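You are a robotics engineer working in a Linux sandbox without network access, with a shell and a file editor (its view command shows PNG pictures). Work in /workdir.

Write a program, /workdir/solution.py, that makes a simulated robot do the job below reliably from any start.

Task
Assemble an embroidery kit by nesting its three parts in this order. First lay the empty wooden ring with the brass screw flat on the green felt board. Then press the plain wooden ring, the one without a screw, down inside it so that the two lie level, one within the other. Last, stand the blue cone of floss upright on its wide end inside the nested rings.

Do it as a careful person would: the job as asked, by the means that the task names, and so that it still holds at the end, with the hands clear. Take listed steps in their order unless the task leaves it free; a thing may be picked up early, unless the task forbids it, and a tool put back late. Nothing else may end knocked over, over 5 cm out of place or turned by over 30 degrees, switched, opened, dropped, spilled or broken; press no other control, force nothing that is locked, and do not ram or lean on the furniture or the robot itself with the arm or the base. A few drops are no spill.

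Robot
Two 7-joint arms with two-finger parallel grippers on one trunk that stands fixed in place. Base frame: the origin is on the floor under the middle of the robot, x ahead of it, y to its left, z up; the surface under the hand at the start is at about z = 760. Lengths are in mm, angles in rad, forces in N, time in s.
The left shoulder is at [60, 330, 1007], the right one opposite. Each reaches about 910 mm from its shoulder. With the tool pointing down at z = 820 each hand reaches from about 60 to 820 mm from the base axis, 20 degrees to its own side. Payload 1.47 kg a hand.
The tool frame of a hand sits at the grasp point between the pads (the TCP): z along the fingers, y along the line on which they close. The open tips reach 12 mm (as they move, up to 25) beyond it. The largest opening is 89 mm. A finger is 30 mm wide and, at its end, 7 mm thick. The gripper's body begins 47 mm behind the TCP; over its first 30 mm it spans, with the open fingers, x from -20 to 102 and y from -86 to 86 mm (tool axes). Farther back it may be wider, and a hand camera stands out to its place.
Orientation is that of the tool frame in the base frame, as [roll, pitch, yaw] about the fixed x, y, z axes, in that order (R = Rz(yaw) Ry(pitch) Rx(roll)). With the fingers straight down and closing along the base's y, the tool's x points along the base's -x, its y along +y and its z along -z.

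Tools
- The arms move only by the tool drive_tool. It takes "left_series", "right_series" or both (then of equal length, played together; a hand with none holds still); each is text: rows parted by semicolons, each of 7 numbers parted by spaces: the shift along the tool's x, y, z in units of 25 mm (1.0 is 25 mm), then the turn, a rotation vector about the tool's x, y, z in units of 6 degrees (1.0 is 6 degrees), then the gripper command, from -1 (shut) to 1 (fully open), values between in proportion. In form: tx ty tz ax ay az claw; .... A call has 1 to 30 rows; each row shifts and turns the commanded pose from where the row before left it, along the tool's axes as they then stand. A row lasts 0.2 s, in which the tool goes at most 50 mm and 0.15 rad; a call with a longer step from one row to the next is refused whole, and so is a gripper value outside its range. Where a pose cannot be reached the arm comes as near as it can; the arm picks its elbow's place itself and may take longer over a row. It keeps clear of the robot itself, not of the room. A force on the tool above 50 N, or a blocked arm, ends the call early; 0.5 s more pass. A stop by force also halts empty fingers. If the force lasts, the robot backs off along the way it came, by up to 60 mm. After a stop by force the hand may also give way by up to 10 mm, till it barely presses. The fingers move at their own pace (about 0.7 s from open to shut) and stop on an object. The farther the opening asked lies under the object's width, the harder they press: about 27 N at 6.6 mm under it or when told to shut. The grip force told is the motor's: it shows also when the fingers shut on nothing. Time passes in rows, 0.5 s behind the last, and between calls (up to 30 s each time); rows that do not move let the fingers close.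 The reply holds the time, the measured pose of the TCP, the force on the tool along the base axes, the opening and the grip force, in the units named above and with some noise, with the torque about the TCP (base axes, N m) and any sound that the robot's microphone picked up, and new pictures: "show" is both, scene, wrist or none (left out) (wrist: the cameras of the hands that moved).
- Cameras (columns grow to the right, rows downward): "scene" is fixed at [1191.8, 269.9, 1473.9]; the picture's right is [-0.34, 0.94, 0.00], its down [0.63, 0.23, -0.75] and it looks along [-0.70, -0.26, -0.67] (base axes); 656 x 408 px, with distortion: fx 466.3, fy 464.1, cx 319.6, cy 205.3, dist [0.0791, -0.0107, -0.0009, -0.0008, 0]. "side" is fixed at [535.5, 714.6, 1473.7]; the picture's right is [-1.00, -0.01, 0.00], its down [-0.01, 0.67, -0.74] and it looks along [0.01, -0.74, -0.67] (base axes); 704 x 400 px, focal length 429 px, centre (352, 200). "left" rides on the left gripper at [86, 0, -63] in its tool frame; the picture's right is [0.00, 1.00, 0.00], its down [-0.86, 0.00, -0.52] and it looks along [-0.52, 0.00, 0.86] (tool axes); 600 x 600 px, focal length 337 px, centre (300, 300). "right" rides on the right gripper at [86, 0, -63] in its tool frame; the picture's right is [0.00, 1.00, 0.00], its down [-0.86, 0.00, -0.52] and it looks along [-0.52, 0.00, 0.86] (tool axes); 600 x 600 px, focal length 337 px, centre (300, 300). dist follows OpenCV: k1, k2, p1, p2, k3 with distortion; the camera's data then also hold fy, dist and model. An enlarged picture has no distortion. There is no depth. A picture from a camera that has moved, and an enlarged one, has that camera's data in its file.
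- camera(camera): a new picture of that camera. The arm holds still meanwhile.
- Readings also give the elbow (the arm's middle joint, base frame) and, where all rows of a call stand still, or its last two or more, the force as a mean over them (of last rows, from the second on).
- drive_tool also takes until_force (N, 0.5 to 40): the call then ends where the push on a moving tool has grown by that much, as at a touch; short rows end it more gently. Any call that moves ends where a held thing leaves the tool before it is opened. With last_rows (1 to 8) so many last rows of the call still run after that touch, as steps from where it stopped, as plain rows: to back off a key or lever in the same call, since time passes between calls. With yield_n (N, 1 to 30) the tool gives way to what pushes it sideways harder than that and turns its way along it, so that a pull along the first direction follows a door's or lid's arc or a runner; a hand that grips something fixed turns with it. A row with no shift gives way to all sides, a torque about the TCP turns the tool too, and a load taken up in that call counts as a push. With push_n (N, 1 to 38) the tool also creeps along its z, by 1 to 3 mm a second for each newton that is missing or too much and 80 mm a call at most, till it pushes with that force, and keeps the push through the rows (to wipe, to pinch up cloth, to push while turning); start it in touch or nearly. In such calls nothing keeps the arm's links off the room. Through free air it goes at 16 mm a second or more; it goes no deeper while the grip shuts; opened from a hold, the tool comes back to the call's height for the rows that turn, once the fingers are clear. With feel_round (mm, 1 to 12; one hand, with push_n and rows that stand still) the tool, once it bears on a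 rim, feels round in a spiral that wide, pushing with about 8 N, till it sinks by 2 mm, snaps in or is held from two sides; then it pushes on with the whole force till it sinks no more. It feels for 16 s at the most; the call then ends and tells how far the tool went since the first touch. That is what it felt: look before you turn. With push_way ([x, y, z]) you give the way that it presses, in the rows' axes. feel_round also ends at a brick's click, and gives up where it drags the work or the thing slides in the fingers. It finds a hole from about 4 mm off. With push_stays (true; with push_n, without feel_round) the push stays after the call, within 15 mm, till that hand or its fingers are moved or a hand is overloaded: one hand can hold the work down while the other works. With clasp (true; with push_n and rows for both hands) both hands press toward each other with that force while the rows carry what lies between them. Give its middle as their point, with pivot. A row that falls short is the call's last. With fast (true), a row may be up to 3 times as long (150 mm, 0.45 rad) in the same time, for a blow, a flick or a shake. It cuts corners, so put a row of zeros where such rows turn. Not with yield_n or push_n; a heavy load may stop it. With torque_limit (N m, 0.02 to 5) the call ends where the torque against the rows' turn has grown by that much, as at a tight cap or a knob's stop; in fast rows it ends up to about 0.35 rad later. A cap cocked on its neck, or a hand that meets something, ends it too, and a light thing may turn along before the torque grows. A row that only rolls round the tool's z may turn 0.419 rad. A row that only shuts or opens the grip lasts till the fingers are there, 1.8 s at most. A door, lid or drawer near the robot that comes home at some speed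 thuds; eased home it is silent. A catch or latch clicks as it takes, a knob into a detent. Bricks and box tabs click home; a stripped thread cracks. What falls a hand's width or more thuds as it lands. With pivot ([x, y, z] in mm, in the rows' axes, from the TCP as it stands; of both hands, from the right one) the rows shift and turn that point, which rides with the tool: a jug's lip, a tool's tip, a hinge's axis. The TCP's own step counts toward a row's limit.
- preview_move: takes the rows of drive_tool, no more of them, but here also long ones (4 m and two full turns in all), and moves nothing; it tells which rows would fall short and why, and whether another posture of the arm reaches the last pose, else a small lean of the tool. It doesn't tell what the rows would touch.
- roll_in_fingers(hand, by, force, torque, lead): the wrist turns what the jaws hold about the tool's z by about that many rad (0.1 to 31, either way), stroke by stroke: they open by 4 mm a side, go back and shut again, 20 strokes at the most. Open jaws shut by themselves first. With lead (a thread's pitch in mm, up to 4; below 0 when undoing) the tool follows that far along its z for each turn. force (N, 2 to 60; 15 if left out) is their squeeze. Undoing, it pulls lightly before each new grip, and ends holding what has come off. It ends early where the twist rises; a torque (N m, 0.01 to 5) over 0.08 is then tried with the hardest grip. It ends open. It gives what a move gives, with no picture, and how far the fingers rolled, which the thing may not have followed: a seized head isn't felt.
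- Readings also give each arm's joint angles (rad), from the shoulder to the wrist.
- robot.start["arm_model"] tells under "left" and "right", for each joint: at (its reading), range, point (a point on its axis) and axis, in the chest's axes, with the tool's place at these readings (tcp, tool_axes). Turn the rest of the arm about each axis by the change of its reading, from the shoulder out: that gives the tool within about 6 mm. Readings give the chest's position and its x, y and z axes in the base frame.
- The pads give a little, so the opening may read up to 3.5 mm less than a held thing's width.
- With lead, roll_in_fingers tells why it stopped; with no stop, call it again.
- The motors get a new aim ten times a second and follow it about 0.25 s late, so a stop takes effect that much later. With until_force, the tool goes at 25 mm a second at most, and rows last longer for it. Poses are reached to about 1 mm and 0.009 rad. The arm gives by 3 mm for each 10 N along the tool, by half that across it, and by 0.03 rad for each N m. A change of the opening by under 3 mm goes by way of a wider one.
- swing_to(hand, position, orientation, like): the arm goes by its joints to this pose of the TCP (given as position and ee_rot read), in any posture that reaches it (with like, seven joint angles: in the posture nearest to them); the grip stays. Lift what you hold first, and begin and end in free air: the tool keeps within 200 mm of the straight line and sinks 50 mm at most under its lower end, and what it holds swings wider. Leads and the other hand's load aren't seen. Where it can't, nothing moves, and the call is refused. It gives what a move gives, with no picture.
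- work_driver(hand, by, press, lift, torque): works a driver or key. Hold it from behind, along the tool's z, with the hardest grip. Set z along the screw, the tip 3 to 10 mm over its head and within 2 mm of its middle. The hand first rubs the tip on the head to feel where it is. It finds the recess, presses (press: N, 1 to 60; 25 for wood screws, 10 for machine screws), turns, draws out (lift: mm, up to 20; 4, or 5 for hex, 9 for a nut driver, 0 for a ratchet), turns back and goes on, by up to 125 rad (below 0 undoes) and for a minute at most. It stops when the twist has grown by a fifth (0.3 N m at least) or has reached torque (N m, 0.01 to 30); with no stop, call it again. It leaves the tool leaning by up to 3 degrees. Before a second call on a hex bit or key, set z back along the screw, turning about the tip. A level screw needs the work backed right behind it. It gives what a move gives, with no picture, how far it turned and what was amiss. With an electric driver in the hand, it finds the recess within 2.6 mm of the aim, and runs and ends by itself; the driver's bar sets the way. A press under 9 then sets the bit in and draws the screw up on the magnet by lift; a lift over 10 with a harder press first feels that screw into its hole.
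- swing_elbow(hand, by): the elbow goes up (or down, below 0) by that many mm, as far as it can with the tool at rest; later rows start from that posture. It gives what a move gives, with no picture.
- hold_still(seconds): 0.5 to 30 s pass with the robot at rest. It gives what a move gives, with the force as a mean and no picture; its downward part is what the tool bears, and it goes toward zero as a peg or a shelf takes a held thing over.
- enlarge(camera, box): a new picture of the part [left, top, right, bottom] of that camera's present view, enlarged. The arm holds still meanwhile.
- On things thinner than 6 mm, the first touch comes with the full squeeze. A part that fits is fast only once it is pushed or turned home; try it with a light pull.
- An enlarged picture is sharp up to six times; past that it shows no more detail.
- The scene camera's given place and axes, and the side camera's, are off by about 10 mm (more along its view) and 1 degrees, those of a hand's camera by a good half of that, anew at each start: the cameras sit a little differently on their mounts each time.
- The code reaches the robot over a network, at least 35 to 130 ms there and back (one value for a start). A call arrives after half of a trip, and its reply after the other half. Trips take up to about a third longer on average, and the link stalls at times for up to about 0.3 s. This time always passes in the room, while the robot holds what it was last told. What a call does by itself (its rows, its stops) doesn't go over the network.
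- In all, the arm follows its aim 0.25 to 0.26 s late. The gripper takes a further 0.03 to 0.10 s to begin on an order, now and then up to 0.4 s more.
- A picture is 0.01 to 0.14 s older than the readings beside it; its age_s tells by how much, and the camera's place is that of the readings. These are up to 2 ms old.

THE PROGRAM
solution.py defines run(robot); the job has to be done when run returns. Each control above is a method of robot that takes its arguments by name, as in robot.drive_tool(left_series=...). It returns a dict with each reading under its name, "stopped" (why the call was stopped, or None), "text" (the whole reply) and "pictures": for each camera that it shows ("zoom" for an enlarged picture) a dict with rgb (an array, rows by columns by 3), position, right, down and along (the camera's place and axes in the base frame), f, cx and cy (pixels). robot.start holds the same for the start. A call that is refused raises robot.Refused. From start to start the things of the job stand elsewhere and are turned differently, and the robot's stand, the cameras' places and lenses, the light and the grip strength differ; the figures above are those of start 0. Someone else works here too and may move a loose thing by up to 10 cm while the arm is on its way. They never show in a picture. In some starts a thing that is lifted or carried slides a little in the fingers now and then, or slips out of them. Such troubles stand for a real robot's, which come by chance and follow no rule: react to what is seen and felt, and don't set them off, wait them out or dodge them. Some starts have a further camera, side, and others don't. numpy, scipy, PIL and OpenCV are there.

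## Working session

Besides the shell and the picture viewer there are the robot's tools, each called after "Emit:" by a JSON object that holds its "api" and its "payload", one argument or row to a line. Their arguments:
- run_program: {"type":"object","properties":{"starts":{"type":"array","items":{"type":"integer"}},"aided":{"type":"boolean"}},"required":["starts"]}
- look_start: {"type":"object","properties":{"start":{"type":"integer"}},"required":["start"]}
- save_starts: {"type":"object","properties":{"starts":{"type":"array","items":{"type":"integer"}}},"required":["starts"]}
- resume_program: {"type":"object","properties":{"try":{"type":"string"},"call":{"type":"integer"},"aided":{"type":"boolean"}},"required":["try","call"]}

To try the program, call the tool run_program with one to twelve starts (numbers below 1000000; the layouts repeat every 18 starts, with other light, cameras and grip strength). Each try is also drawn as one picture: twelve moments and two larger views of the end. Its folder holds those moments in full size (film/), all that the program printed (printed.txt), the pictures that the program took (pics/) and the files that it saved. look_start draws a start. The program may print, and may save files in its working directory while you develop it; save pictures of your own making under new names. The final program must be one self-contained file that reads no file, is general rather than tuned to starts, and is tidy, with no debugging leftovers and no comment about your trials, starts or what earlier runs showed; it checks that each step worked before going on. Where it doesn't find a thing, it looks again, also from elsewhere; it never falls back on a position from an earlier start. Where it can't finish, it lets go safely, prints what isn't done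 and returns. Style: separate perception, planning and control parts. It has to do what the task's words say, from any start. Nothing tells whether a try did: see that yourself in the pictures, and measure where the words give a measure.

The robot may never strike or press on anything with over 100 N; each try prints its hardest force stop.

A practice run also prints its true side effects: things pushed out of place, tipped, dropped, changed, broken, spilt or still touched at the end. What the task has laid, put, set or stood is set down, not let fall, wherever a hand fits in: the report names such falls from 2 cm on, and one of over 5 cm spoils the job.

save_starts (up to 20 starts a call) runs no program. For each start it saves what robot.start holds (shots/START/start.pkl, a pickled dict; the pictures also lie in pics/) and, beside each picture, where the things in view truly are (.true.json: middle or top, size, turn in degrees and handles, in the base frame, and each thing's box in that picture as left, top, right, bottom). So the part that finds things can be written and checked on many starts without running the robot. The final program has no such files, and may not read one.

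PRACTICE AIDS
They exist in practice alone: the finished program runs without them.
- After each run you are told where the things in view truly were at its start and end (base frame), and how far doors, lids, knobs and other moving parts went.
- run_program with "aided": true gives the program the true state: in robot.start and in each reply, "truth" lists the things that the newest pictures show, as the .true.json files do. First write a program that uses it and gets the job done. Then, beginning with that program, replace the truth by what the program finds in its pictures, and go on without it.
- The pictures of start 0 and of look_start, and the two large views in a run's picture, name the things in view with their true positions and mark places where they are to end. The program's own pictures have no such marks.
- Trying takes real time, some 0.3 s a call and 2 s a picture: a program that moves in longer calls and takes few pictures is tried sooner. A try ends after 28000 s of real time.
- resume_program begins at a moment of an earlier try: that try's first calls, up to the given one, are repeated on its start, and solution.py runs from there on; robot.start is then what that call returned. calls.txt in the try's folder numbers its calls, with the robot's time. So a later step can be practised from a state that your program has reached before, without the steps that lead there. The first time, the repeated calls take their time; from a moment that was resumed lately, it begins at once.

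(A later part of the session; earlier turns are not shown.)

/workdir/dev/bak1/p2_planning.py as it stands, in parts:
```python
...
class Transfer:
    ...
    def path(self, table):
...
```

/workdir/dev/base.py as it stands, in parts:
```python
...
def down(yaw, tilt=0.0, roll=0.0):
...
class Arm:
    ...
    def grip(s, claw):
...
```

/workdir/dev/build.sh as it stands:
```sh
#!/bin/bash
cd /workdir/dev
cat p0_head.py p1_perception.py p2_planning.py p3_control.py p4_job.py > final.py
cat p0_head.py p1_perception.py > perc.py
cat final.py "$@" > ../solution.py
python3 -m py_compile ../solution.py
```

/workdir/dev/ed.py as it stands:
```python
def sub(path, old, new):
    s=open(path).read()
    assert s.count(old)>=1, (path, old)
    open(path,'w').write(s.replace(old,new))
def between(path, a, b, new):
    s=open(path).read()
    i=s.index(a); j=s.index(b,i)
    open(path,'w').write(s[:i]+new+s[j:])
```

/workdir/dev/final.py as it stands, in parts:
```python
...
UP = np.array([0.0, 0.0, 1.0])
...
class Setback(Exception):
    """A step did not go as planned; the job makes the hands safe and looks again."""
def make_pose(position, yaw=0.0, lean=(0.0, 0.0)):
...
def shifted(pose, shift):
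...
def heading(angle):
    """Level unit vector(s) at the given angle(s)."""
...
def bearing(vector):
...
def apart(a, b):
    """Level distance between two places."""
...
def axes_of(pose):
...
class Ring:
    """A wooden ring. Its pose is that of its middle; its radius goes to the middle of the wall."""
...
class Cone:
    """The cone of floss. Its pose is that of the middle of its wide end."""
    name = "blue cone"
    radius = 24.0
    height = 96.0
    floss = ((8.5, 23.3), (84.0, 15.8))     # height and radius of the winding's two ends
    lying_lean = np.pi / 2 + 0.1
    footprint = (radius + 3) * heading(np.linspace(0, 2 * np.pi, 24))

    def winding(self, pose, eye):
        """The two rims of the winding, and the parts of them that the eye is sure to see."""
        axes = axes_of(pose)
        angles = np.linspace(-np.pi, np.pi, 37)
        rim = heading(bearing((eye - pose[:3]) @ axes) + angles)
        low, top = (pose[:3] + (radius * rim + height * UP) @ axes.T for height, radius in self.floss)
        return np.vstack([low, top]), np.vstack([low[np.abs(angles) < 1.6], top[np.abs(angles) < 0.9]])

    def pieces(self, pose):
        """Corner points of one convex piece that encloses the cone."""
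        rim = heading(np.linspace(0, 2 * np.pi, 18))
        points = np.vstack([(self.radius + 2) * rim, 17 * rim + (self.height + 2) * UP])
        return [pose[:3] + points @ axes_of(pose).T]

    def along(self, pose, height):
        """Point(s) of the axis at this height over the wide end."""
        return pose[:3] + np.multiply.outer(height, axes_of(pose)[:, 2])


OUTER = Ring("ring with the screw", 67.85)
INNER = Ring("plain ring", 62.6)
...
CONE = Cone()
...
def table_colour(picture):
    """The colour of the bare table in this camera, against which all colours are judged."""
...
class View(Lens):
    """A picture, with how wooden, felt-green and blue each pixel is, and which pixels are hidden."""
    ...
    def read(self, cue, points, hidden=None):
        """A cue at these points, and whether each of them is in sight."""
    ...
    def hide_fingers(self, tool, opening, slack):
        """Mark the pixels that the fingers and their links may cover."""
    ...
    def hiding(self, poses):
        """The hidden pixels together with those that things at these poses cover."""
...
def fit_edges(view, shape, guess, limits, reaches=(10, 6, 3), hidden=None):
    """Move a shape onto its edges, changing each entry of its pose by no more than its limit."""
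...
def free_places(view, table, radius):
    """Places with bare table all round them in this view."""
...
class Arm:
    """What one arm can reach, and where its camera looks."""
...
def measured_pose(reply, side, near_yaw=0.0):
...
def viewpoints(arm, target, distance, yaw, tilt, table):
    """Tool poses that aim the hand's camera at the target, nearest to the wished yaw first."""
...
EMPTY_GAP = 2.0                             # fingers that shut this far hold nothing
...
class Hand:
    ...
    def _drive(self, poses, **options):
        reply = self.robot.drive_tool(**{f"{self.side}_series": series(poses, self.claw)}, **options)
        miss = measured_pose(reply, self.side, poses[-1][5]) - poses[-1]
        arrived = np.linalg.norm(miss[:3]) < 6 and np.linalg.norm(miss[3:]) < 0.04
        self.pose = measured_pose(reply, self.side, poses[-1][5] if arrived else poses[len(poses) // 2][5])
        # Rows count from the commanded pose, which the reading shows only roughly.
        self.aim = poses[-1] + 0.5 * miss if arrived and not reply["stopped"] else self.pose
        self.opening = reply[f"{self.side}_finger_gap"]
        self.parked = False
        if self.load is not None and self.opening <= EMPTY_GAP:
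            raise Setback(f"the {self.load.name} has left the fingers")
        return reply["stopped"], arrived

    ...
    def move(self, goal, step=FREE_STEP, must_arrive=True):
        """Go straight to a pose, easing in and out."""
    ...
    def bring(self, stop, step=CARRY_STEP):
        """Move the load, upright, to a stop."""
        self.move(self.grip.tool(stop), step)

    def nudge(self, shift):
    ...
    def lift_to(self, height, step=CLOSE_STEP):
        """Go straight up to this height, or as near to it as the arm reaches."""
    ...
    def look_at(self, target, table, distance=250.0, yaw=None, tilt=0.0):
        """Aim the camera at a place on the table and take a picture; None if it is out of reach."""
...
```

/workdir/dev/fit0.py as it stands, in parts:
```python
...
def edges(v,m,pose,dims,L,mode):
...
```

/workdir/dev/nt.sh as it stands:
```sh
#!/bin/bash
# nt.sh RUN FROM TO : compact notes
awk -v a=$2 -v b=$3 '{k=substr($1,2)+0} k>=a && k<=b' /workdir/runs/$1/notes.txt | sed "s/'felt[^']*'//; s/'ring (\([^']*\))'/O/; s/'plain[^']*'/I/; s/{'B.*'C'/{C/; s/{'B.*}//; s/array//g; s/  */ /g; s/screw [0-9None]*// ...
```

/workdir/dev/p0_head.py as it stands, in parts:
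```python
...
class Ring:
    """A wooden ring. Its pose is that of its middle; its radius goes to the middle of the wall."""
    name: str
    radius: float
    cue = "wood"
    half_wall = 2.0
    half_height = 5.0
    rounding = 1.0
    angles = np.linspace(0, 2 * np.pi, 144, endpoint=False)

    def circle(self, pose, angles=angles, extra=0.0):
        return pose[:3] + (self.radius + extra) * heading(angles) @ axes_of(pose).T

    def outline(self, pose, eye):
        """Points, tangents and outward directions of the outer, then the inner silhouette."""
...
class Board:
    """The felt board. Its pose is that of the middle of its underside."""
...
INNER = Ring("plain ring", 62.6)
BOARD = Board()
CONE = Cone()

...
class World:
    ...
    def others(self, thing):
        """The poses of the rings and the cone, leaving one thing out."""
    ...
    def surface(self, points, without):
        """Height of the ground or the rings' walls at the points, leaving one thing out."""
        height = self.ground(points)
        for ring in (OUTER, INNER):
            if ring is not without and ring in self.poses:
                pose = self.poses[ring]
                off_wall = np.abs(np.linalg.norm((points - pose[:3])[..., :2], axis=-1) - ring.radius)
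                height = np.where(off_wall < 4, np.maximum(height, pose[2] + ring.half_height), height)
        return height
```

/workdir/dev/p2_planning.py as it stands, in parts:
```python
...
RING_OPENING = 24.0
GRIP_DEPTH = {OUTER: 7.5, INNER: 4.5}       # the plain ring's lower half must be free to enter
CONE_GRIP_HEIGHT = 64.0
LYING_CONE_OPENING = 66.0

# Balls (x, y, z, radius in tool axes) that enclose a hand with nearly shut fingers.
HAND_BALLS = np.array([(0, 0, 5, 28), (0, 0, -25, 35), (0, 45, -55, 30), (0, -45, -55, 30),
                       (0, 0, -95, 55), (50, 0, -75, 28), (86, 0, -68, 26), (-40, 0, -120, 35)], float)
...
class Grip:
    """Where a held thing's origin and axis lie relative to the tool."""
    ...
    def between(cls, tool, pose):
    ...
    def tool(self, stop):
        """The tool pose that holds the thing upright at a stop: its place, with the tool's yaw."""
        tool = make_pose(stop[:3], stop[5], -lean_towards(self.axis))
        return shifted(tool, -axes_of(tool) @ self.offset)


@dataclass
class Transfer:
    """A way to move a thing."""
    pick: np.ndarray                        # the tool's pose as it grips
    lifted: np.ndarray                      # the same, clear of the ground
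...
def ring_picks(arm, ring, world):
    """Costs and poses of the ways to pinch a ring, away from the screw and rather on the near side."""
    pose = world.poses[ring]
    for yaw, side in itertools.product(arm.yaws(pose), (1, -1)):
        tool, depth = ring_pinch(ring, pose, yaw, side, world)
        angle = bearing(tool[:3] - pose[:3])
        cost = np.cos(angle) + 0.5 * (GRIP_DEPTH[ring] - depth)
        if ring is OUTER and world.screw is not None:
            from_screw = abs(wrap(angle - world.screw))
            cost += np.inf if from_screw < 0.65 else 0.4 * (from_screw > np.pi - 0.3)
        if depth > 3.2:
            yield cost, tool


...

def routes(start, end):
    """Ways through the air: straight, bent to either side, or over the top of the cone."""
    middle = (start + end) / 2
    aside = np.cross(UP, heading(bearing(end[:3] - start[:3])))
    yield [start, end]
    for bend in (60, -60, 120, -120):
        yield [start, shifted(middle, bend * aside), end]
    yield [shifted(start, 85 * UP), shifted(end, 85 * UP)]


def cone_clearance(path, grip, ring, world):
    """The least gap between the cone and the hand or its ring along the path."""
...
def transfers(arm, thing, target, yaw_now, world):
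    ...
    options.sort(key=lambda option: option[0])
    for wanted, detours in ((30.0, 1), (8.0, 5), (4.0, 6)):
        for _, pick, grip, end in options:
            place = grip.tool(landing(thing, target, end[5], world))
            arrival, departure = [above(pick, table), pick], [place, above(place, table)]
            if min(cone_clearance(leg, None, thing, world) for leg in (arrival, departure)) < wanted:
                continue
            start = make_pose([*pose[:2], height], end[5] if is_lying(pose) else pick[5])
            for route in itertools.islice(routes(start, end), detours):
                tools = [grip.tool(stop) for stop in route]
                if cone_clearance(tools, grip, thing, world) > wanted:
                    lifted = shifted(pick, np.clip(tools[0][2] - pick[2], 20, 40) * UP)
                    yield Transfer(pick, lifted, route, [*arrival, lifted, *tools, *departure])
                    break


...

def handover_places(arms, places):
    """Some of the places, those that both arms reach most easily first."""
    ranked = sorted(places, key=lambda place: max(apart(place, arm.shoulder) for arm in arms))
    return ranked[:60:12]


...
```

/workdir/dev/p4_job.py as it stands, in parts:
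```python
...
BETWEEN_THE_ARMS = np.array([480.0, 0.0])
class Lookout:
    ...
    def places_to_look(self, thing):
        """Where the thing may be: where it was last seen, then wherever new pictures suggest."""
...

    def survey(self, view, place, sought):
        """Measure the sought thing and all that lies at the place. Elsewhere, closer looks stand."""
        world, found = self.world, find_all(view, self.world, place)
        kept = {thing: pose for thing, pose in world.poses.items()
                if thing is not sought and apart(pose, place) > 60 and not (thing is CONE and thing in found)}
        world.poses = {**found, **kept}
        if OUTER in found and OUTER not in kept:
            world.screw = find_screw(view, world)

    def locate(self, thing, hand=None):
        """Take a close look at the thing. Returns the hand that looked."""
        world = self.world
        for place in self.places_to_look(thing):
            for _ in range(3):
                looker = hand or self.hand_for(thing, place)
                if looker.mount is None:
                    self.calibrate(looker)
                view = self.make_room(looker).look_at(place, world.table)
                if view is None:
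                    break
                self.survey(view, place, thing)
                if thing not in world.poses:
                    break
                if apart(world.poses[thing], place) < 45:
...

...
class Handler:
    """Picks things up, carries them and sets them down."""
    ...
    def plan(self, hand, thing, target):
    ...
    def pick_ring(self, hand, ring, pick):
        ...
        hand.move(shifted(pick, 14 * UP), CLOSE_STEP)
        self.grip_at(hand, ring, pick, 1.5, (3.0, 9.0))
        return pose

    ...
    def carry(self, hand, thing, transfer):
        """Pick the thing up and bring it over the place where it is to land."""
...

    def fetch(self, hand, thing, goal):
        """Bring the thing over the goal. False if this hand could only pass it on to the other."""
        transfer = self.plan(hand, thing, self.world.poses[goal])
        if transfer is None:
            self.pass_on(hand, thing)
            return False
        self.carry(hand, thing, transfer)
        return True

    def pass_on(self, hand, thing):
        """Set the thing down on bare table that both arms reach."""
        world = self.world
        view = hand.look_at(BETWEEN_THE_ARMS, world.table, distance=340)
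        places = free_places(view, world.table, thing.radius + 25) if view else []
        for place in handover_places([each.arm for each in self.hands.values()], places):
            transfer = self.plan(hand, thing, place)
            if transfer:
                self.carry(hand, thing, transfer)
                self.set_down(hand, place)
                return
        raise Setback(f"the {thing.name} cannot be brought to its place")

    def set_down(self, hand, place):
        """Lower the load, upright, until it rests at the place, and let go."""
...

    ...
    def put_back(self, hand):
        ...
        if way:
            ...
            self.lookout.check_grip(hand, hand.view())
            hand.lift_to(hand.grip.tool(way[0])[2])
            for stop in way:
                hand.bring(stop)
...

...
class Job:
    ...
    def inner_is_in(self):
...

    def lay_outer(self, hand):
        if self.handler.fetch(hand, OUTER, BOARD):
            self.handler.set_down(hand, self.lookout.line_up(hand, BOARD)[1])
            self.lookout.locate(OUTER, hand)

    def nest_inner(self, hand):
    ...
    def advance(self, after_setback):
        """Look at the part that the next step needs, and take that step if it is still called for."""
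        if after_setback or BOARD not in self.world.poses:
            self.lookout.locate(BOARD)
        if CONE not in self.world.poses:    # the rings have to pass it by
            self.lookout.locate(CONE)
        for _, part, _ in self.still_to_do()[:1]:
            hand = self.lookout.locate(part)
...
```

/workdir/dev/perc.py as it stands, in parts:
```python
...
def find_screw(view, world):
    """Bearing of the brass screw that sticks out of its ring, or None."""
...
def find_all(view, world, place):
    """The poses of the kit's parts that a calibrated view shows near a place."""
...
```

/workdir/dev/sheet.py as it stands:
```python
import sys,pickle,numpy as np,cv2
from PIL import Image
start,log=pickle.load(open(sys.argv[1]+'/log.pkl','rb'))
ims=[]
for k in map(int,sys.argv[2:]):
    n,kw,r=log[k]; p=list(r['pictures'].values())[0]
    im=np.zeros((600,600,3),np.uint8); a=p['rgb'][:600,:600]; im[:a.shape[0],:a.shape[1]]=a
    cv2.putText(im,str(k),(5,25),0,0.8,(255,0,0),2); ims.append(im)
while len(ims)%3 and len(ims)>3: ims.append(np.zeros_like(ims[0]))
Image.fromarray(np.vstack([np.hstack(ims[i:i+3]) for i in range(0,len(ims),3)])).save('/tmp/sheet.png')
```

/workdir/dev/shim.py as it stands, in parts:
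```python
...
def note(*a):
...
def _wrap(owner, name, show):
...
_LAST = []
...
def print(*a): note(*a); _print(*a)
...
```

View /tmp/sheet.png

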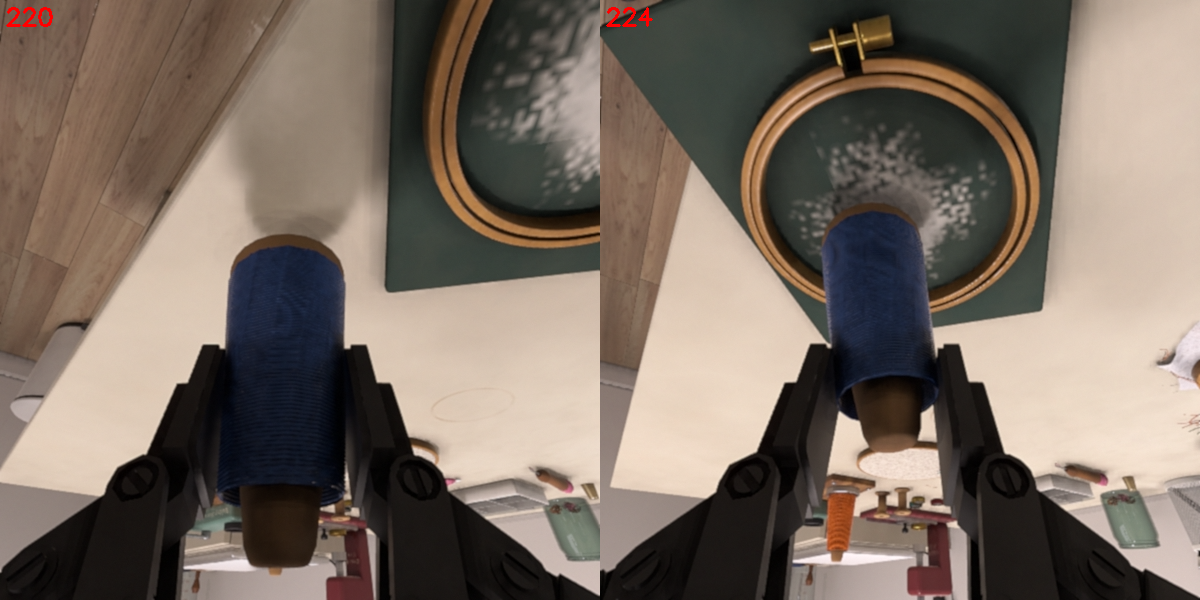

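```bash
cd /workdir; for r in 012_start14 012_start2 012_start0 012_start4; do echo $r; grep -E "lower|check_grip|open_to|line_up" runs/$r/notes.txt | tail -7 | cut -c1-130; done
```

```text
012_start14
[90] lower right True [ 669.3 -161.2  802.5] tips 778.1
[104] lower left False [751.8 249.  823.6] tips 811.0
[105] open_to left 40.8
[107] check_grip (755.9 248.3 793.5 s0.007) off [-26.85  -0.63 -61.13] axis [ 0.43 -0.    0.9 ] gap 40.8
[110] check_grip (620.0 -120.1 793.4 s0.005) off [-26.79  -0.63 -63.31] axis [ 0.43 -0.    0.9 ] gap 40.0
[110] line_up held (620.0 -120.1 793.4 s0.005) goal (620.5 -121.5 773.0 s0.002) (82, 99) {'B': [620, -120, 764], 'I': [620, -121, 
[113] lower left True [ 617.5 -120.9  834.3] tips 810.5
012_start2
[107] lower right True [494.2 -79.4 802.4] tips 778.0
[121] lower left False [612.  375.5 825.1] tips 812.6
[122] open_to left 40.4
[124] check_grip (611.7 375.3 793.1 s0.001) off [-18.08   0.27 -64.05] axis [ 0.29 -0.    0.96] gap 40.4
[127] check_grip (435.8 -56.3 795.4 s0.008) off [-18.12   0.31 -63.88] axis [ 0.3  -0.    0.95] gap 40.0
[127] line_up held (435.8 -56.3 795.4 s0.008) goal (435.7 -53.4 773.4 s0.003) (102, 109) {'B': [438, -56, 764], 'I': [436, -53, 77
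[130] lower left True [437.2 -54.1 833.3] tips 809.5
012_start0
[90] lower left True [563.  -53.4 802.5] tips 778.1
[103] lower left False [772.1 358.4 824.8] tips 812.3
[104] open_to left 39.9
[106] check_grip (775.1 358.1 794.4 s0.003) off [-17.49   0.12 -63.3 ] axis [ 0.3  -0.    0.95] gap 39.9
[109] check_grip (566.1 10.0 794.0 s0.005) off [-17.42  -0.06 -63.55] axis [ 0.3  -0.    0.96] gap 39.9
[109] line_up held (566.1 10.0 794.0 s0.005) goal (566.2 9.0 773.0 s0.004) (91, 106) {'B': [566, 9, 764], 'I': [565, 10, 773], 'O'
[112] lower left True [565.    9.2 833. ] tips 809.2
012_start4
[87] lower right True [538.8 -72.7 802.4] tips 778.0
[101] lower left False [700.8 442.7 824. ] tips 811.6
[102] open_to left 40.8
[104] check_grip (700.8 444.1 795.2 s0.003) off [-18.06  -0.27 -63.1 ] axis [0.3  0.   0.95] gap 40.8
[107] check_grip (479.7 -46.0 792.7 s0.007) off [-18.79  -0.36 -63.46] axis [0.31 0.   0.95] gap 40.8
[107] line_up held (479.7 -46.0 792.7 s0.007) goal (481.2 -45.3 773.2 s0.004) (74, 100) {'B': [480, -46, 764], 'I': [480, -45, 773
[110] lower left True [480.5 -46.8 832.5] tips 808.8
```

```bash
cd /workdir/dev; mkdir -p bak2; cp p*.py bak2/; cat > /tmp/e.py <<'E'
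import sys; sys.path.insert(0,'/workdir/dev')
from ed import *
sub('p0_head.py','''    lying_lean = np.pi / 2 + 0.1
''','''    taper = 0.145                           # width that the fingers feel it lose per unit of height
    lying_lean = np.pi / 2 + 0.1
''')
sub('p2_planning.py','''        return shifted(tool, -axes_of(tool) @ self.offset)

''','''        return shifted(tool, -axes_of(tool) @ self.offset)

    def slid(self, length):
        """The grip after the thing has slid this far down its own axis."""
        return Grip(self.offset - length * self.axis, self.axis)

''')
sub('p2_planning.py','''LYING_CONE_OPENING = 66.0
''','''LYING_CONE_OPENING = 66.0
CONE_PAUSES = (160.0, 100.0)                # from the rings' middle: before the board, before their rim
ELBOW_ROOM = 70.0                           # bare table that is wanted round the middle of a set-down cone
''')
sub('p2_planning.py','''def routes(start, end):
    """Ways through the air: straight, bent to either side, or over the top of the cone."""
    middle = (start + end) / 2
    aside = np.cross(UP, heading(bearing(end[:3] - start[:3])))
    yield [start, end]
''','''def routes(thing, start, end):
    """Ways through the air: straight, bent to either side, or over the top of the cone.

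    The cone itself pauses before each edge that it has to clear, to be raised if it has slid down.
    """
    middle, length = (start + end) / 2, apart(start, end)
    aside = np.cross(UP, heading(bearing(end[:3] - start[:3])))
    pauses = [end + (start - end) * left / length for left in CONE_PAUSES if thing is CONE and left < length - 20]
    yield [start, *pauses, end]
''')
sub('p2_planning.py','routes(start, end), detours','routes(thing, start, end), detours')
sub('p2_planning.py','''def handover_places(''','''def cone_is_in_the_way(ring, goal, world):
    """Whether the cone is so close to a ring or to its goal that it may hinder the hand."""
    return CONE in world.poses and any(apart(world.poses[CONE], world.poses[thing]) < 2 * OUTER.radius
                                       for thing in (ring, goal))


def handover_places(''')
sub('p3_control.py','''        self.opening = reply[f"{self.side}_finger_gap"]
        self.parked = False
        if self.load is not None and self.opening <= EMPTY_GAP:
            raise Setback(f"the {self.load.name} has left the fingers")
''','''        before, self.opening = self.opening, reply[f"{self.side}_finger_gap"]
        self.parked = False
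        if self.load is not None and self.opening <= EMPTY_GAP:
            raise Setback(f"the {self.load.name} has left the fingers")
        if self.load is CONE:
            self.grip = self.grip.slid((before - self.opening) / CONE.taper)
''')
sub('p3_control.py','''        """Move the load, upright, to a stop."""
        self.move(self.grip.tool(stop), step)
''','''        """Move the load, upright, to a stop, gaining any height first."""
        self.lift_to(self.grip.tool(stop)[2])
        self.move(self.grip.tool(stop), step)
''')
sub('p4_job.py','''            hand.lift_to(hand.grip.tool(way[0])[2])
''','')
sub('p4_job.py','1.5, (3.0, 9.0))','1.5, (3.0, 14.0 if ring is OUTER else 9.0))')
between('p4_job.py','    def fetch(','    def set_down(','''    def fetch(self, hand, thing, goal):
        """Bring the thing over the goal. False if the hand could only put something aside for that."""
        transfer = self.plan(hand, thing, self.world.poses[goal])
        if transfer is None:
            self.put_aside(hand, CONE if cone_is_in_the_way(thing, goal, self.world) else thing)
            return False
        self.carry(hand, thing, transfer)
        return True

    def put_aside(self, hand, thing):
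        """Set the thing down on bare table that both arms reach."""
        world = self.world
        view = hand.look_at(BETWEEN_THE_ARMS, world.table, distance=340)
        places = free_places(view, world.table, max(thing.radius + 25, ELBOW_ROOM)) if view else []
        for place in handover_places([each.arm for each in self.hands.values()], places):
            transfer = self.plan(hand, thing, place)
            if transfer:
                self.carry(hand, thing, transfer)
                self.set_down(hand, place)
                return
        raise Setback(f"the {thing.name} cannot be brought to its place")

''')
sub('p4_job.py','''    def lay_outer(self, hand):
''','''    def lay_outer(self, hand):
        if self.inner_is_in():              # one pinch takes both walls, so the plain ring goes along
            del self.world.poses[INNER]
        self.pressed = False
''')
E
python3 /tmp/e.py
cat > inj_drag.py <<'E'

# ---- injected dragging of the nested rings (dev only) ----
_rng = np.random.default_rng()
_left = [1]
_carry = Handler.carry
def _carry2(self, hand, thing, transfer):
    _carry(self, hand, thing, transfer)
    if thing is CONE and _left[0] > 0:
        _left[0] -= 1
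        w = self.world; o = w.poses[OUTER]
        ang = np.sign(hand.arm.shoulder[1]) * _rng.uniform(1.2, 1.7)
        r = _rng.choice([60, 90, 130])
        hand.bring(make_pose([*o[:2], w.felt + 2], hand.aim[5]))
        hand.bring(make_pose([*(o[:3] + r * heading(ang))[:2], w.felt + 2], hand.aim[5]))
        note('INJECT drag r', r)
        self.way_back = [make_pose([*o[:2], w.table + 36], hand.aim[5])] if _rng.random() < 0.0 else []
        raise Setback('injected drag')
Handler.carry = _carry2
_wrap(globals(), 'fit_held_ring', lambda a, r: _LAST[-2:])
ATTEMPTS = 14
E
./build.sh shim.py inj_drag.py && echo ok
cat > /tmp/sh.py <<'E'
import sys; sys.path.insert(0,'/workdir/dev')
import pickle, numpy as np
from final import *
start,log=pickle.load(open('/workdir/runs/015_start13/log.pkl','rb'))
import re
txt=open('/workdir/runs/015_start13/notes.txt').read()
print([l[:150] for l in txt.split('\n') if 'solve_mount' in l])
E
python3 /tmp/sh.py
```

```text
ok
['[16] solve_mount [ 5.76  1.17 -0.61] [0.19 0.01 0.01] board [523.8   87.38 759.9    0.     0.     0.86] misfit 0.12 [159, 152, 160]', '[100] solve_mount [ 6.64 -7.8  -6.02] [ 0.13  0.17 -0.16] board [523.15  86.81 759.9    0.     0.     0.87] misfit 0.16 [157, 142, 136]']
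```

Emit:
{"api": "run_program", "payload": {
  "starts": [11,4],
  "aided": true
}}

```text
start 11: the program ran to its end; ended at 386 s after 226 calls; force stops 0; side effects: none; picture: runs/016_start11/film.png
truly, at the start (base frame, mm): outer hoop ring middle [505.0, 375.0, 765.0], turned -58.0 degrees; felt bead board middle [451.0, -38.0, 764.0], turned 85.0 degrees; inner hoop ring middle [469.0, -331.0, 765.0], turned 44.0 degrees; outer ring top [482.0, 402.0, 760.0], turned -58.0 degrees; floss cone middle [701.0, 394.0, 808.0], turned 61.0 degrees; outer ring half middle [459.0, 438.0, 765.0], turned to 0.0 degrees (shut 0.0, open 3.0); outer ring screw middle [549.0, 436.0, 765.0], turned to 0.0 degrees (shut 0.0, open 2880.0); practice hoop middle [690.0, -248.0, 765.0], turned -70.0 degrees; linen cloth middle [736.0, 184.0, 764.0]; tiger embroidery hoop middle [764.0, 151.0, 767.0], turned -90.0 degrees; linen square middle [730.0, 645.0, 773.0]; wool pressing mat middle [725.0, 650.0, 766.0], turned -89.0 degrees
truly, at the end (base frame, mm): outer hoop ring middle [478.0, -11.0, 773.0], turned -59.0 degrees; felt bead board middle [451.0, -38.0, 764.0], turned 85.0 degrees; inner hoop ring middle [456.0, 18.0, 773.0], turned 44.0 degrees; outer ring top [456.0, 17.0, 768.0], turned -59.0 degrees; floss cone middle [465.0, 62.0, 812.0], turned 63.0 degrees; winder crank middle [634.0, -630.0, 823.0], turned to 0.0 degrees (shut 0.0, open 360.0); winder chuck middle [665.0, -530.0, 806.0], turned to 0.0 degrees (shut 0.0, open 360.0); floss cone middle [665.0, -420.0, 824.0], turned -90.0 degrees
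truly, parts that move: outer ring half turns from 0 (shut) to 3 (open) degrees: 0 at the start, 0 to 0 on the way, -0 at the end; outer ring screw turns from 0 (shut) to 2880 (open) degrees: 0 at the start, 0 to 0 on the way, -0 at the end; winder crank turns from 0 (shut) to 360 (open) degrees: 0 at the start, 0 to 0 on the way, 0 at the end; winder chuck turns from 0 (shut) to 360 (open) degrees: 0 at the start, 0 to 0 on the way, 0 at the end; practice hoop screw turns from -360 (shut) to 0 (open) degrees: 0 at the start, 0 to 0 on the way, 0 at the end; hoop thumb screw turns from -360 (shut) to 360 (open) degrees: -0 at the start, -0 to -0 on the way, -0 at the end
Setback: injected drag
Setback: the ring with the screw is no longer where it was
Setback: the ring with the screw is no longer where it was
Setback: the ring with the screw is no longer where it was
Setback: the ring with the screw cannot be brought to its place
Setback: the ring with the screw is no longer where it was
Setback: the ring with the screw is no longer where it was
Setback: the ring with the screw is no longer where it was
Setback: the ring with the screw is no longer where it was
Setback: the ring with the screw is no longer where it was
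Setback: the ring with the screw is no longer where it was
Not done: lay the ring with the screw on the board; put the plain ring inside it; press the plain ring level; stand the cone inside the rings

start 4: the program ran to its end; ended at 435 s after 225 calls; force stops 0; side effects: none; picture: runs/016_start4/film.png
truly, at the start (base frame, mm): outer hoop ring middle [531.0, 279.0, 765.0], turned 50.0 degrees; felt bead board middle [480.0, -46.0, 764.0], turned 44.0 degrees; inner hoop ring middle [474.0, -358.0, 765.0], turned -29.0 degrees; outer ring top [512.0, 249.0, 760.0], turned 50.0 degrees; floss cone middle [700.0, 445.0, 808.0], turned 102.0 degrees; outer ring screw middle [459.0, 302.0, 765.0], turned to 0.0 degrees (shut 0.0, open 2880.0); outer ring half middle [485.0, 215.0, 765.0], turned to 0.0 degrees (shut 0.0, open 3.0); practice hoop middle [740.0, -248.0, 765.0], turned -70.0 degrees
truly, at the end (base frame, mm): outer hoop ring middle [497.0, 10.0, 773.0], turned 54.0 degrees; felt bead board middle [480.0, -46.0, 764.0], turned 44.0 degrees; inner hoop ring middle [481.0, -20.0, 773.0], turned -25.0 degrees; outer ring top [481.0, -21.0, 768.0], turned 54.0 degrees; floss cone middle [481.0, 16.0, 816.0], turned 101.0 degrees; winder crank middle [684.0, -630.0, 823.0], turned to 0.0 degrees (shut 0.0, open 360.0)
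truly, parts that move: outer ring screw turns from 0 (shut) to 2880 (open) degrees: 0 at the start, 0 to 0 on the way, 0 at the end; outer ring half turns from 0 (shut) to 3 (open) degrees: 0 at the start, 0 to 0 on the way, -0 at the end; winder crank turns from 0 (shut) to 360 (open) degrees: 0 at the start, 0 to 0 on the way, 0 at the end; hoop thumb screw turns from -360 (shut) to 360 (open) degrees: -0 at the start, -0 to -0 on the way, -0 at the end; winder chuck turns from 0 (shut) to 360 (open) degrees: 0 at the start, 0 to 0 on the way, 0 at the end; practice hoop screw turns from -360 (shut) to 0 (open) degrees: 0 at the start, 0 to 0 on the way, 0 at the end
Setback: injected drag
Setback: the ring with the screw is no longer where it was
Setback: the ring with the screw is no longer where it was
Setback: the ring with the screw is no longer where it was
Setback: the ring with the screw is no longer where it was
Setback: the ring with the screw is no longer where it was
Setback: the ring with the screw is no longer where it was
Setback: the ring with the screw is no longer where it was
Setback: the ring with the screw is no longer where it was
Setback: the ring with the screw is no longer where it was
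Setback: the ring with the screw is no longer where it was
Not done: lay the ring with the screw on the board; put the plain ring inside it; press the plain ring level; stand the cone inside the rings
```

```bash
cd /workdir; grep -n INJECT runs/016_start11/notes.txt runs/016_start4/notes.txt; k=$(grep INJECT runs/016_start11/notes.txt | sed 's/\[\([0-9]*\)\].*/\1/'); dev/nt.sh 016_start11 $((k-10)) $((k+50)) | cut -c1-170; grep -n camera runs/016_start11/calls.txt | awk '{print $1,$2,$3}' | tail -32 | tr '\n' ';'
```

```text
runs/016_start11/notes.txt:38:[113] INJECT drag r 90
runs/016_start4/notes.txt:38:[110] INJECT drag r 60
[104] lower left False [700.4 395.3 824.7] tips 812.2
[105] open_to left 39.9
[107] check_grip (700.6 393.8 793.3 s0.005) off [-18.77 -0.01 -64.53] axis [ 0.29 -0. 0.96] gap 39.9
[113] INJECT drag r 90
[113] Setback: injected drag
[114] lower left True [463.7 52.5 833.4] tips 809.6
[120] survey felt [, 'blue (465.9 48.5 760.2 s0.289)', O, I]  {C: [465, 62, 812, 14]}
[123] survey ring [, O, I]  {C: [465, 62, 812, 14]}
[124] plan right ring with the (([389.75, 12.45, 796.02, 0. , 0. , -1.52]), 2, ([383.99, -36.73, 795.35, 0.01, -0.01, -1.59]))
[127] Setback: the ring with the is no longer where it was
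[131] survey felt [, 'blue (467.9 47.9 755.7 s0.245)', O, I]  {C: [465, 62, 812, 14]}
[134] survey ring [, O, I]  {C: [465, 62, 812, 14]}
[135] plan right ring with the (([389.58, 12.37, 795.89, 0. , 0. , -1.52]), 2, ([383.87, -36.76, 795.35, 0.01, -0.01, -1.59]))
[138] Setback: the ring with the is no longer where it was
[142] survey felt [, 'blue (465.4 53.7 760.0 s0.000)', O, I]  {C: [465, 62, 812, 14]}
[145] survey ring [, O, I]  {C: [465, 62, 812, 14]}
[146] plan right ring with the (([389.56, 12.48, 795.73, 0. , 0. , -1.52]), 2, ([383.9 , -36.88, 795.35, 0. , -0.01, -1.59]))
[149] Setback: the ring with the is no longer where it was
[153] survey felt [, 'blue (465.6 52.6 770.3 s0.087)', O, I]  {C: [465, 62, 812, 14]}
[156] survey ring [, O, I]  {C: [465, 62, 812, 14]}
[156] plan right ring with the 
[159] plan right ring with the 
[159] plan right ring with the 
[159] plan right ring with the 
[159] plan right ring with the 
[159] plan right ring with the 
[159] Setback: the ring with the cannot be brought to its place
[162] survey felt [, 'blue (467.0 48.8 762.5 s0.277)', O, I]  {C: [465, 62, 812, 14]}
102:102 192.0 s;107:107 203.1 s;120:120 231.2 s;123:123 235.5 s;127:127 241.6 s;131:131 246.0 s;134:134 250.1 s;138:138 256.0 s;142:142 260.4 s;145:145 264.3 s;149:149 270.2 s;153:153 274.6 s;156:156 278.5 s;159:159 282.6 s;162:162 284.9 s;165:165 288.8 s;169:169 294.8 s;173:173 299.2 s;176:176 302.9 s;180:180 308.8 s;184:184 313.3 s;187:187 317.0 s;191:191 323.3 s;195:195 327.8 s;198:198 331.6 s;202:202 349.9 s;206:206 354.4 s;209:209 359.0 s;213:213 364.9 s;217:217 369.4 s;220:220 373.3 s;224:224 379.2 s;
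```

```bash
cd /workdir; python3 dev/sheet.py runs/016_start11 119 122 126; grep -E "^\[(120|123)\]" runs/016_start11/notes.txt | cut -c1-330
```

```text
[120] survey felt  ['felt (452.2 -37.9 760.0 s0.000)', 'blue (465.9 48.5 760.2 s0.289)', 'ring (457.6 16.7 773.2 s0.001)', 'plain(457.8 17.9 773.8 s0.002)'] screw 28 {'B': [451, -38, 764], 'I': [456, 18, 773], 'O': [456, 17, 768], 'C': [465, 62, 812, 14]}
[123] survey ring  ['felt (451.9 -38.5 760.0 s0.000)', 'ring (457.5 16.2 773.3 s0.013)', 'plain(457.5 18.5 774.8 s0.010)'] screw 28 {'B': [451, -38, 764], 'I': [456, 18, 773], 'O': [456, 17, 768], 'C': [465, 62, 812, 14]}
```

View /tmp/sheet.png

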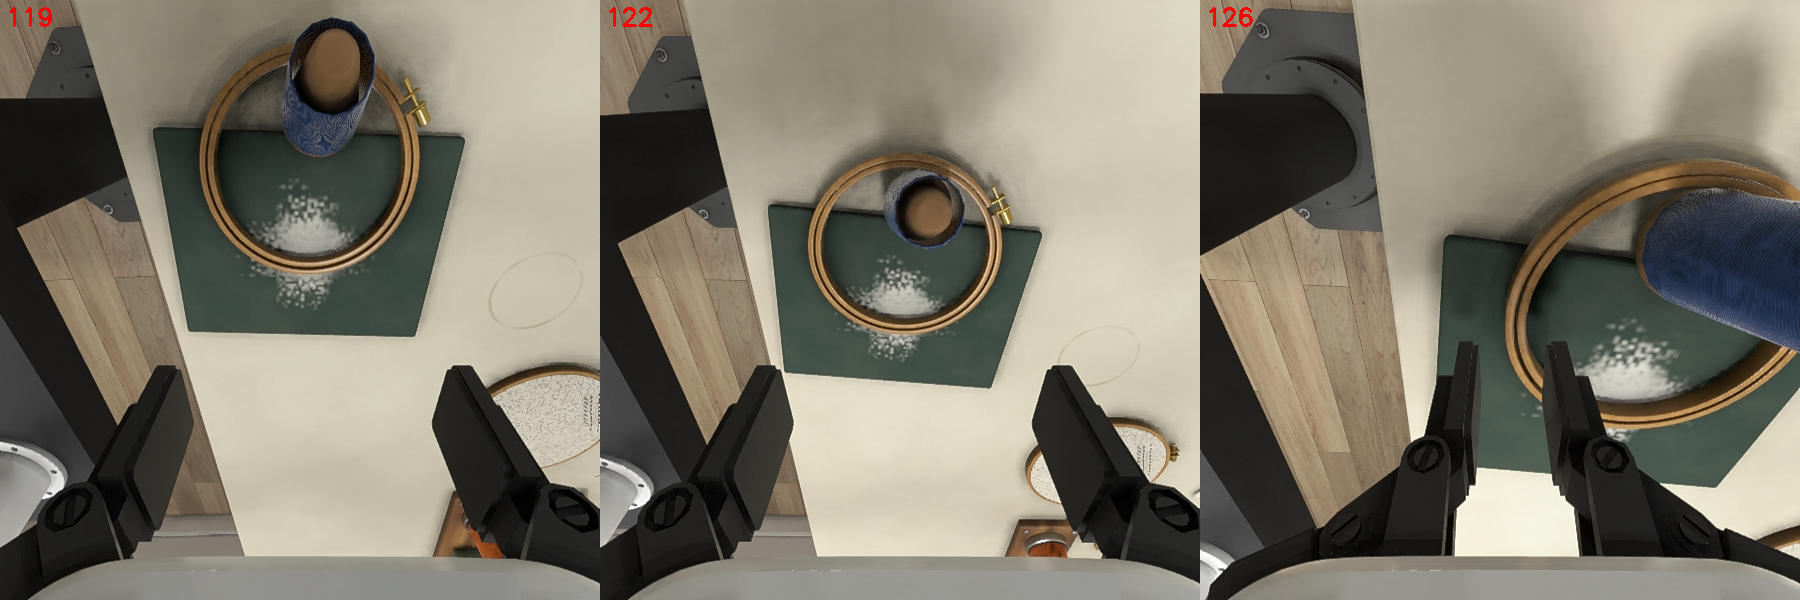

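```bash
cd /workdir; cat > /tmp/sh.py <<'E'
import sys; sys.path.insert(0,'/workdir/dev')
import pickle, numpy as np, re
from final import *
np.set_printoptions(precision=2,suppress=True)
for run,k,o,c in (('016_start11',126,(457.5,16.2,773.3),make_pose((465.9,48.5,760.2),0,(-0.25,0))),):
    start,log=pickle.load(open(f'runs/{run}/log.pkl','rb'))
    txt=open(f'runs/{run}/notes.txt').read()
    ms=[np.r_[np.fromstring(a,sep=' '),np.radians(np.fromstring(b,sep=' '))] for a,b in re.findall(r'solve_mount \[(.*?)\] \[(.*?)\]',txt)]
    r=log[k][2]; side,p=list(r['pictures'].items())[0]
    for m in ms:
        v=View(p,table_colour(start['pictures'][side]),m)
        d=log[k-1][2]
        v.hide_fingers(measured_pose(d,side),d[side+'_finger_gap'],2.5)
        for shape in (OUTER,Ring('x',65.2)):
            if shape is not OUTER: object.__setattr__(shape,'half_wall',4.6)
            for hid in ({},{CONE:c}):
                f=fit_edges(v,shape,make_pose(o),[10,10,4,.03,.03,0],hidden=v.hiding(hid))
                print(side,shape.name,len(hid),f.pose,f.matched,f.edges.looked_for)
E
python3 /tmp/sh.py;  dev/nt.sh 016_start4 110 135 | cut -c1-170
```

```text
right ring with the screw 0 [458.03  15.7  773.66   0.01   0.01   0.  ] 86 195
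right ring with the screw 1 [458.03  15.71 773.66   0.01   0.01   0.  ] 87 179
right x 0 [457.82  16.24 772.69  -0.01  -0.     0.  ] 119 211
right x 1 [457.81  15.23 772.46   0.    -0.01   0.  ] 121 159
right ring with the screw 0 [464.24  14.9  769.34   0.03   0.01   0.  ] 29 206
right ring with the screw 1 [463.68  14.91 769.34   0.03   0.01   0.  ] 27 173
right x 0 [466.43  20.05 769.31   0.02   0.01   0.  ] 111 212
right x 1 [466.11  18.52 769.31   0.03   0.01   0.  ] 86 161
[110] INJECT drag r 60
[110] Setback: injected drag
[111] lower left True [481. 15. 833.1] tips 809.4
[117] survey felt [, 'blue (481.4 13.7 767.9 s0.000)', O, I]  {C: [481, 16, 816]}
[120] survey ring [, 'blue (482.2 15.7 767.9 s0.000)', O, I]  {C: [481, 16, 816]}
[121] plan right ring with the (([423.51, -56.95, 795.61, 0. , 0. , -1.03]), 2, ([421.42, -78.88, 795.25, 0. , -0.01, -1.07]))
[124] Setback: the ring with the is no longer where it was
[128] survey felt [, 'blue (482.5 15.7 767.9 s0.000)', O, I]  {C: [481, 16, 816]}
[131] survey ring [, 'blue (480.7 15.9 770.4 s0.022)', O, I]  {C: [481, 16, 816]}
[132] plan right ring with the (([423.47, -56.75, 795.58, 0. , 0. , -1.03]), 2, ([421.31, -78.9 , 795.25, -0. , -0.01, -1.07]))
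[135] Setback: the ring with the is no longer where it was
```

```bash
cd /workdir/dev; cat > /tmp/e.py <<'E'
import sys; sys.path.insert(0,'/workdir/dev')
from ed import *
sub('p0_head.py','''    radius: float
    cue = "wood"
    half_wall = 2.0
''','''    radius: float
    half_wall: float = 2.0
    cue = "wood"
''')
sub('p0_head.py','''BOARD = Board()
''','''BOTH = Ring("pair of nested rings", 65.2, 4.6)      # while they are moved as one
BOARD = Board()
''')
sub('p0_head.py','''        for ring in (OUTER, INNER):
            if ring is not without and ring in self.poses:
                pose = self.poses[ring]
                off_wall = np.abs(np.linalg.norm((points - pose[:3])[..., :2], axis=-1) - ring.radius)
                height = np.where(off_wall < 4, np.maximum(height, pose[2] + ring.half_height), height)
''','''        for ring, pose in self.others(without).items():
            if ring is not CONE:
                off_wall = np.abs(np.linalg.norm((points - pose[:3])[..., :2], axis=-1) - ring.radius)
                top = np.maximum(height, pose[2] + ring.half_height)
                height = np.where(off_wall < ring.half_wall + 2, top, height)
''')
sub('p2_planning.py','GRIP_DEPTH = {OUTER: 7.5, INNER: 4.5}       # the plain','GRIP_DEPTH = {OUTER: 7.5, BOTH: 7.5, INNER: 4.5}    # the plain')
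sub('p2_planning.py','if ring is OUTER and world.screw','if ring is not INNER and world.screw')
sub('p2_planning.py','if cone_clearance(tools, grip, thing, world) > wanted:','if cone_clearance([pick, *tools, place], grip, thing, world) > wanted:')
sub('p4_job.py','1.5, (3.0, 14.0 if ring is OUTER else 9.0))','1.5, 2 * ring.half_wall + np.array([-1.0, 5.0]))')
sub('p4_job.py','''        if self.inner_is_in():              # one pinch takes both walls, so the plain ring goes along
            del self.world.poses[INNER]
        self.pressed = False
        if self.handler.fetch(hand, OUTER, BOARD):
''','''        poses, ring = self.world.poses, OUTER
        if self.inner_is_in():              # no finger fits between them, so they go back together
            self.lookout.leads[OUTER] = [poses[BOARD], poses.pop(INNER)]
            ring, poses[BOTH] = BOTH, poses.pop(OUTER)
        self.pressed = False
        if self.handler.fetch(hand, ring, BOARD):
''')
between('p4_job.py','    def survey(','    def locate(','''    def survey(self, view, place, sought):
        """Measure the sought thing and all that lies at the place. Elsewhere, closer looks stand."""
        world, found = self.world, find_all(view, self.world, place)
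        kept = {thing: pose for thing, pose in world.poses.items() if thing not in (sought, BOTH)
                and (thing not in found if thing is CONE else apart(pose, place) > 60)}
        world.poses = {**found, **kept}
        if OUTER in found and OUTER not in kept:
            world.screw = find_screw(view, world)

''')
sub('p4_job.py','''        if after_setback or BOARD not in self.world.poses:
            self.lookout.locate(BOARD)
        if CONE not in self.world.poses:    # the rings have to pass it by
            self.lookout.locate(CONE)
''','''        for landmark in (BOARD, CONE):      # the rings have to pass the cone by
            if after_setback or landmark not in self.world.poses:
                self.lookout.locate(landmark)
''')
E
python3 /tmp/e.py; grep -n "def ring_pinch" -A8 p2_planning.py; ./build.sh shim.py inj_drag.py
```

```text
149:def ring_pinch(ring, pose, yaw, side, world):
150-    """The tool pose that pinches the ring's wall on that side, and how deep it gets hold."""
151-    point = ring.circle(pose, yaw + side * np.pi / 2)
152-    tips = point[2] + ring.half_height - GRIP_DEPTH[ring]
153-    wished = at_height(make_pose(point, yaw), tips + tip_reach(6))
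154-    tool = raised_clear(wished, (6, 15, RING_OPENING), world, ring)
155-    return tool, GRIP_DEPTH[ring] - (tool[2] - wished[2])
156-
157-
```

```bash
cd /workdir/dev; cat > /tmp/e.py <<'E'
import sys; sys.path.insert(0,'/workdir/dev')
from ed import *
sub('p4_job.py','''        world = self.world
        for place in self.places_to_look(thing):
            for _ in range(3):''','''        world = self.world
        for place, tilt in zip(self.places_to_look(thing), itertools.cycle(SEARCH_TILTS)):
            for _ in range(3):''')
sub('p4_job.py','look_at(place, world.table)\n','look_at(place, world.table, tilt=tilt)\n')
sub('p4_job.py','''SWEEP =''','''SEARCH_TILTS = (0.0, -0.25)                 # each further place is looked at from another angle
SWEEP =''')
E
python3 /tmp/e.py; ./build.sh shim.py inj_drag.py; cat > /tmp/sh.py <<'E'
import sys; sys.path.insert(0,'/workdir/dev')
import pickle, numpy as np, re
from final import *
start,log=pickle.load(open(f'/workdir/runs/016_start11/log.pkl','rb'))
a=Arm(start,'left')
for t in (-0.25,0,0.25):
    tool=viewpoints(a,np.array([500,0,760.]),250,0,t,760)[0]
    print(t,tool.round(2),np.degrees(np.arccos(-(axes_of(tool)@a.sight)[2]/np.linalg.norm(a.sight))))
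E
python3 /tmp/sh.py
```

```text
-0.25 [ 5.0203e+02 -3.4000e+01  9.2751e+02  0.0000e+00  2.5000e-01 -1.5300e+00] 7.8002063653391795
0 [495.55   7.19 930.73   0.     0.    -0.96] 22.123422145560852
0.25 [ 4.7140e+02  4.1520e+01  9.2333e+02  0.0000e+00 -2.5000e-01 -9.6000e-01] 36.44720046801911
```

```bash
cd /workdir/dev; sed -i 's/SEARCH_TILTS = (0.0, -0.25)  /SEARCH_TILTS = (0.0, 0.25)   /' p4_job.py; grep -n SEARCH_TILTS p4_job.py; ./build.sh shim.py inj_drag.py
```

```text
8:SEARCH_TILTS = (0.0, 0.25)                  # each further place is looked at from another angle
93:        for place, tilt in zip(self.places_to_look(thing), itertools.cycle(SEARCH_TILTS)):
```

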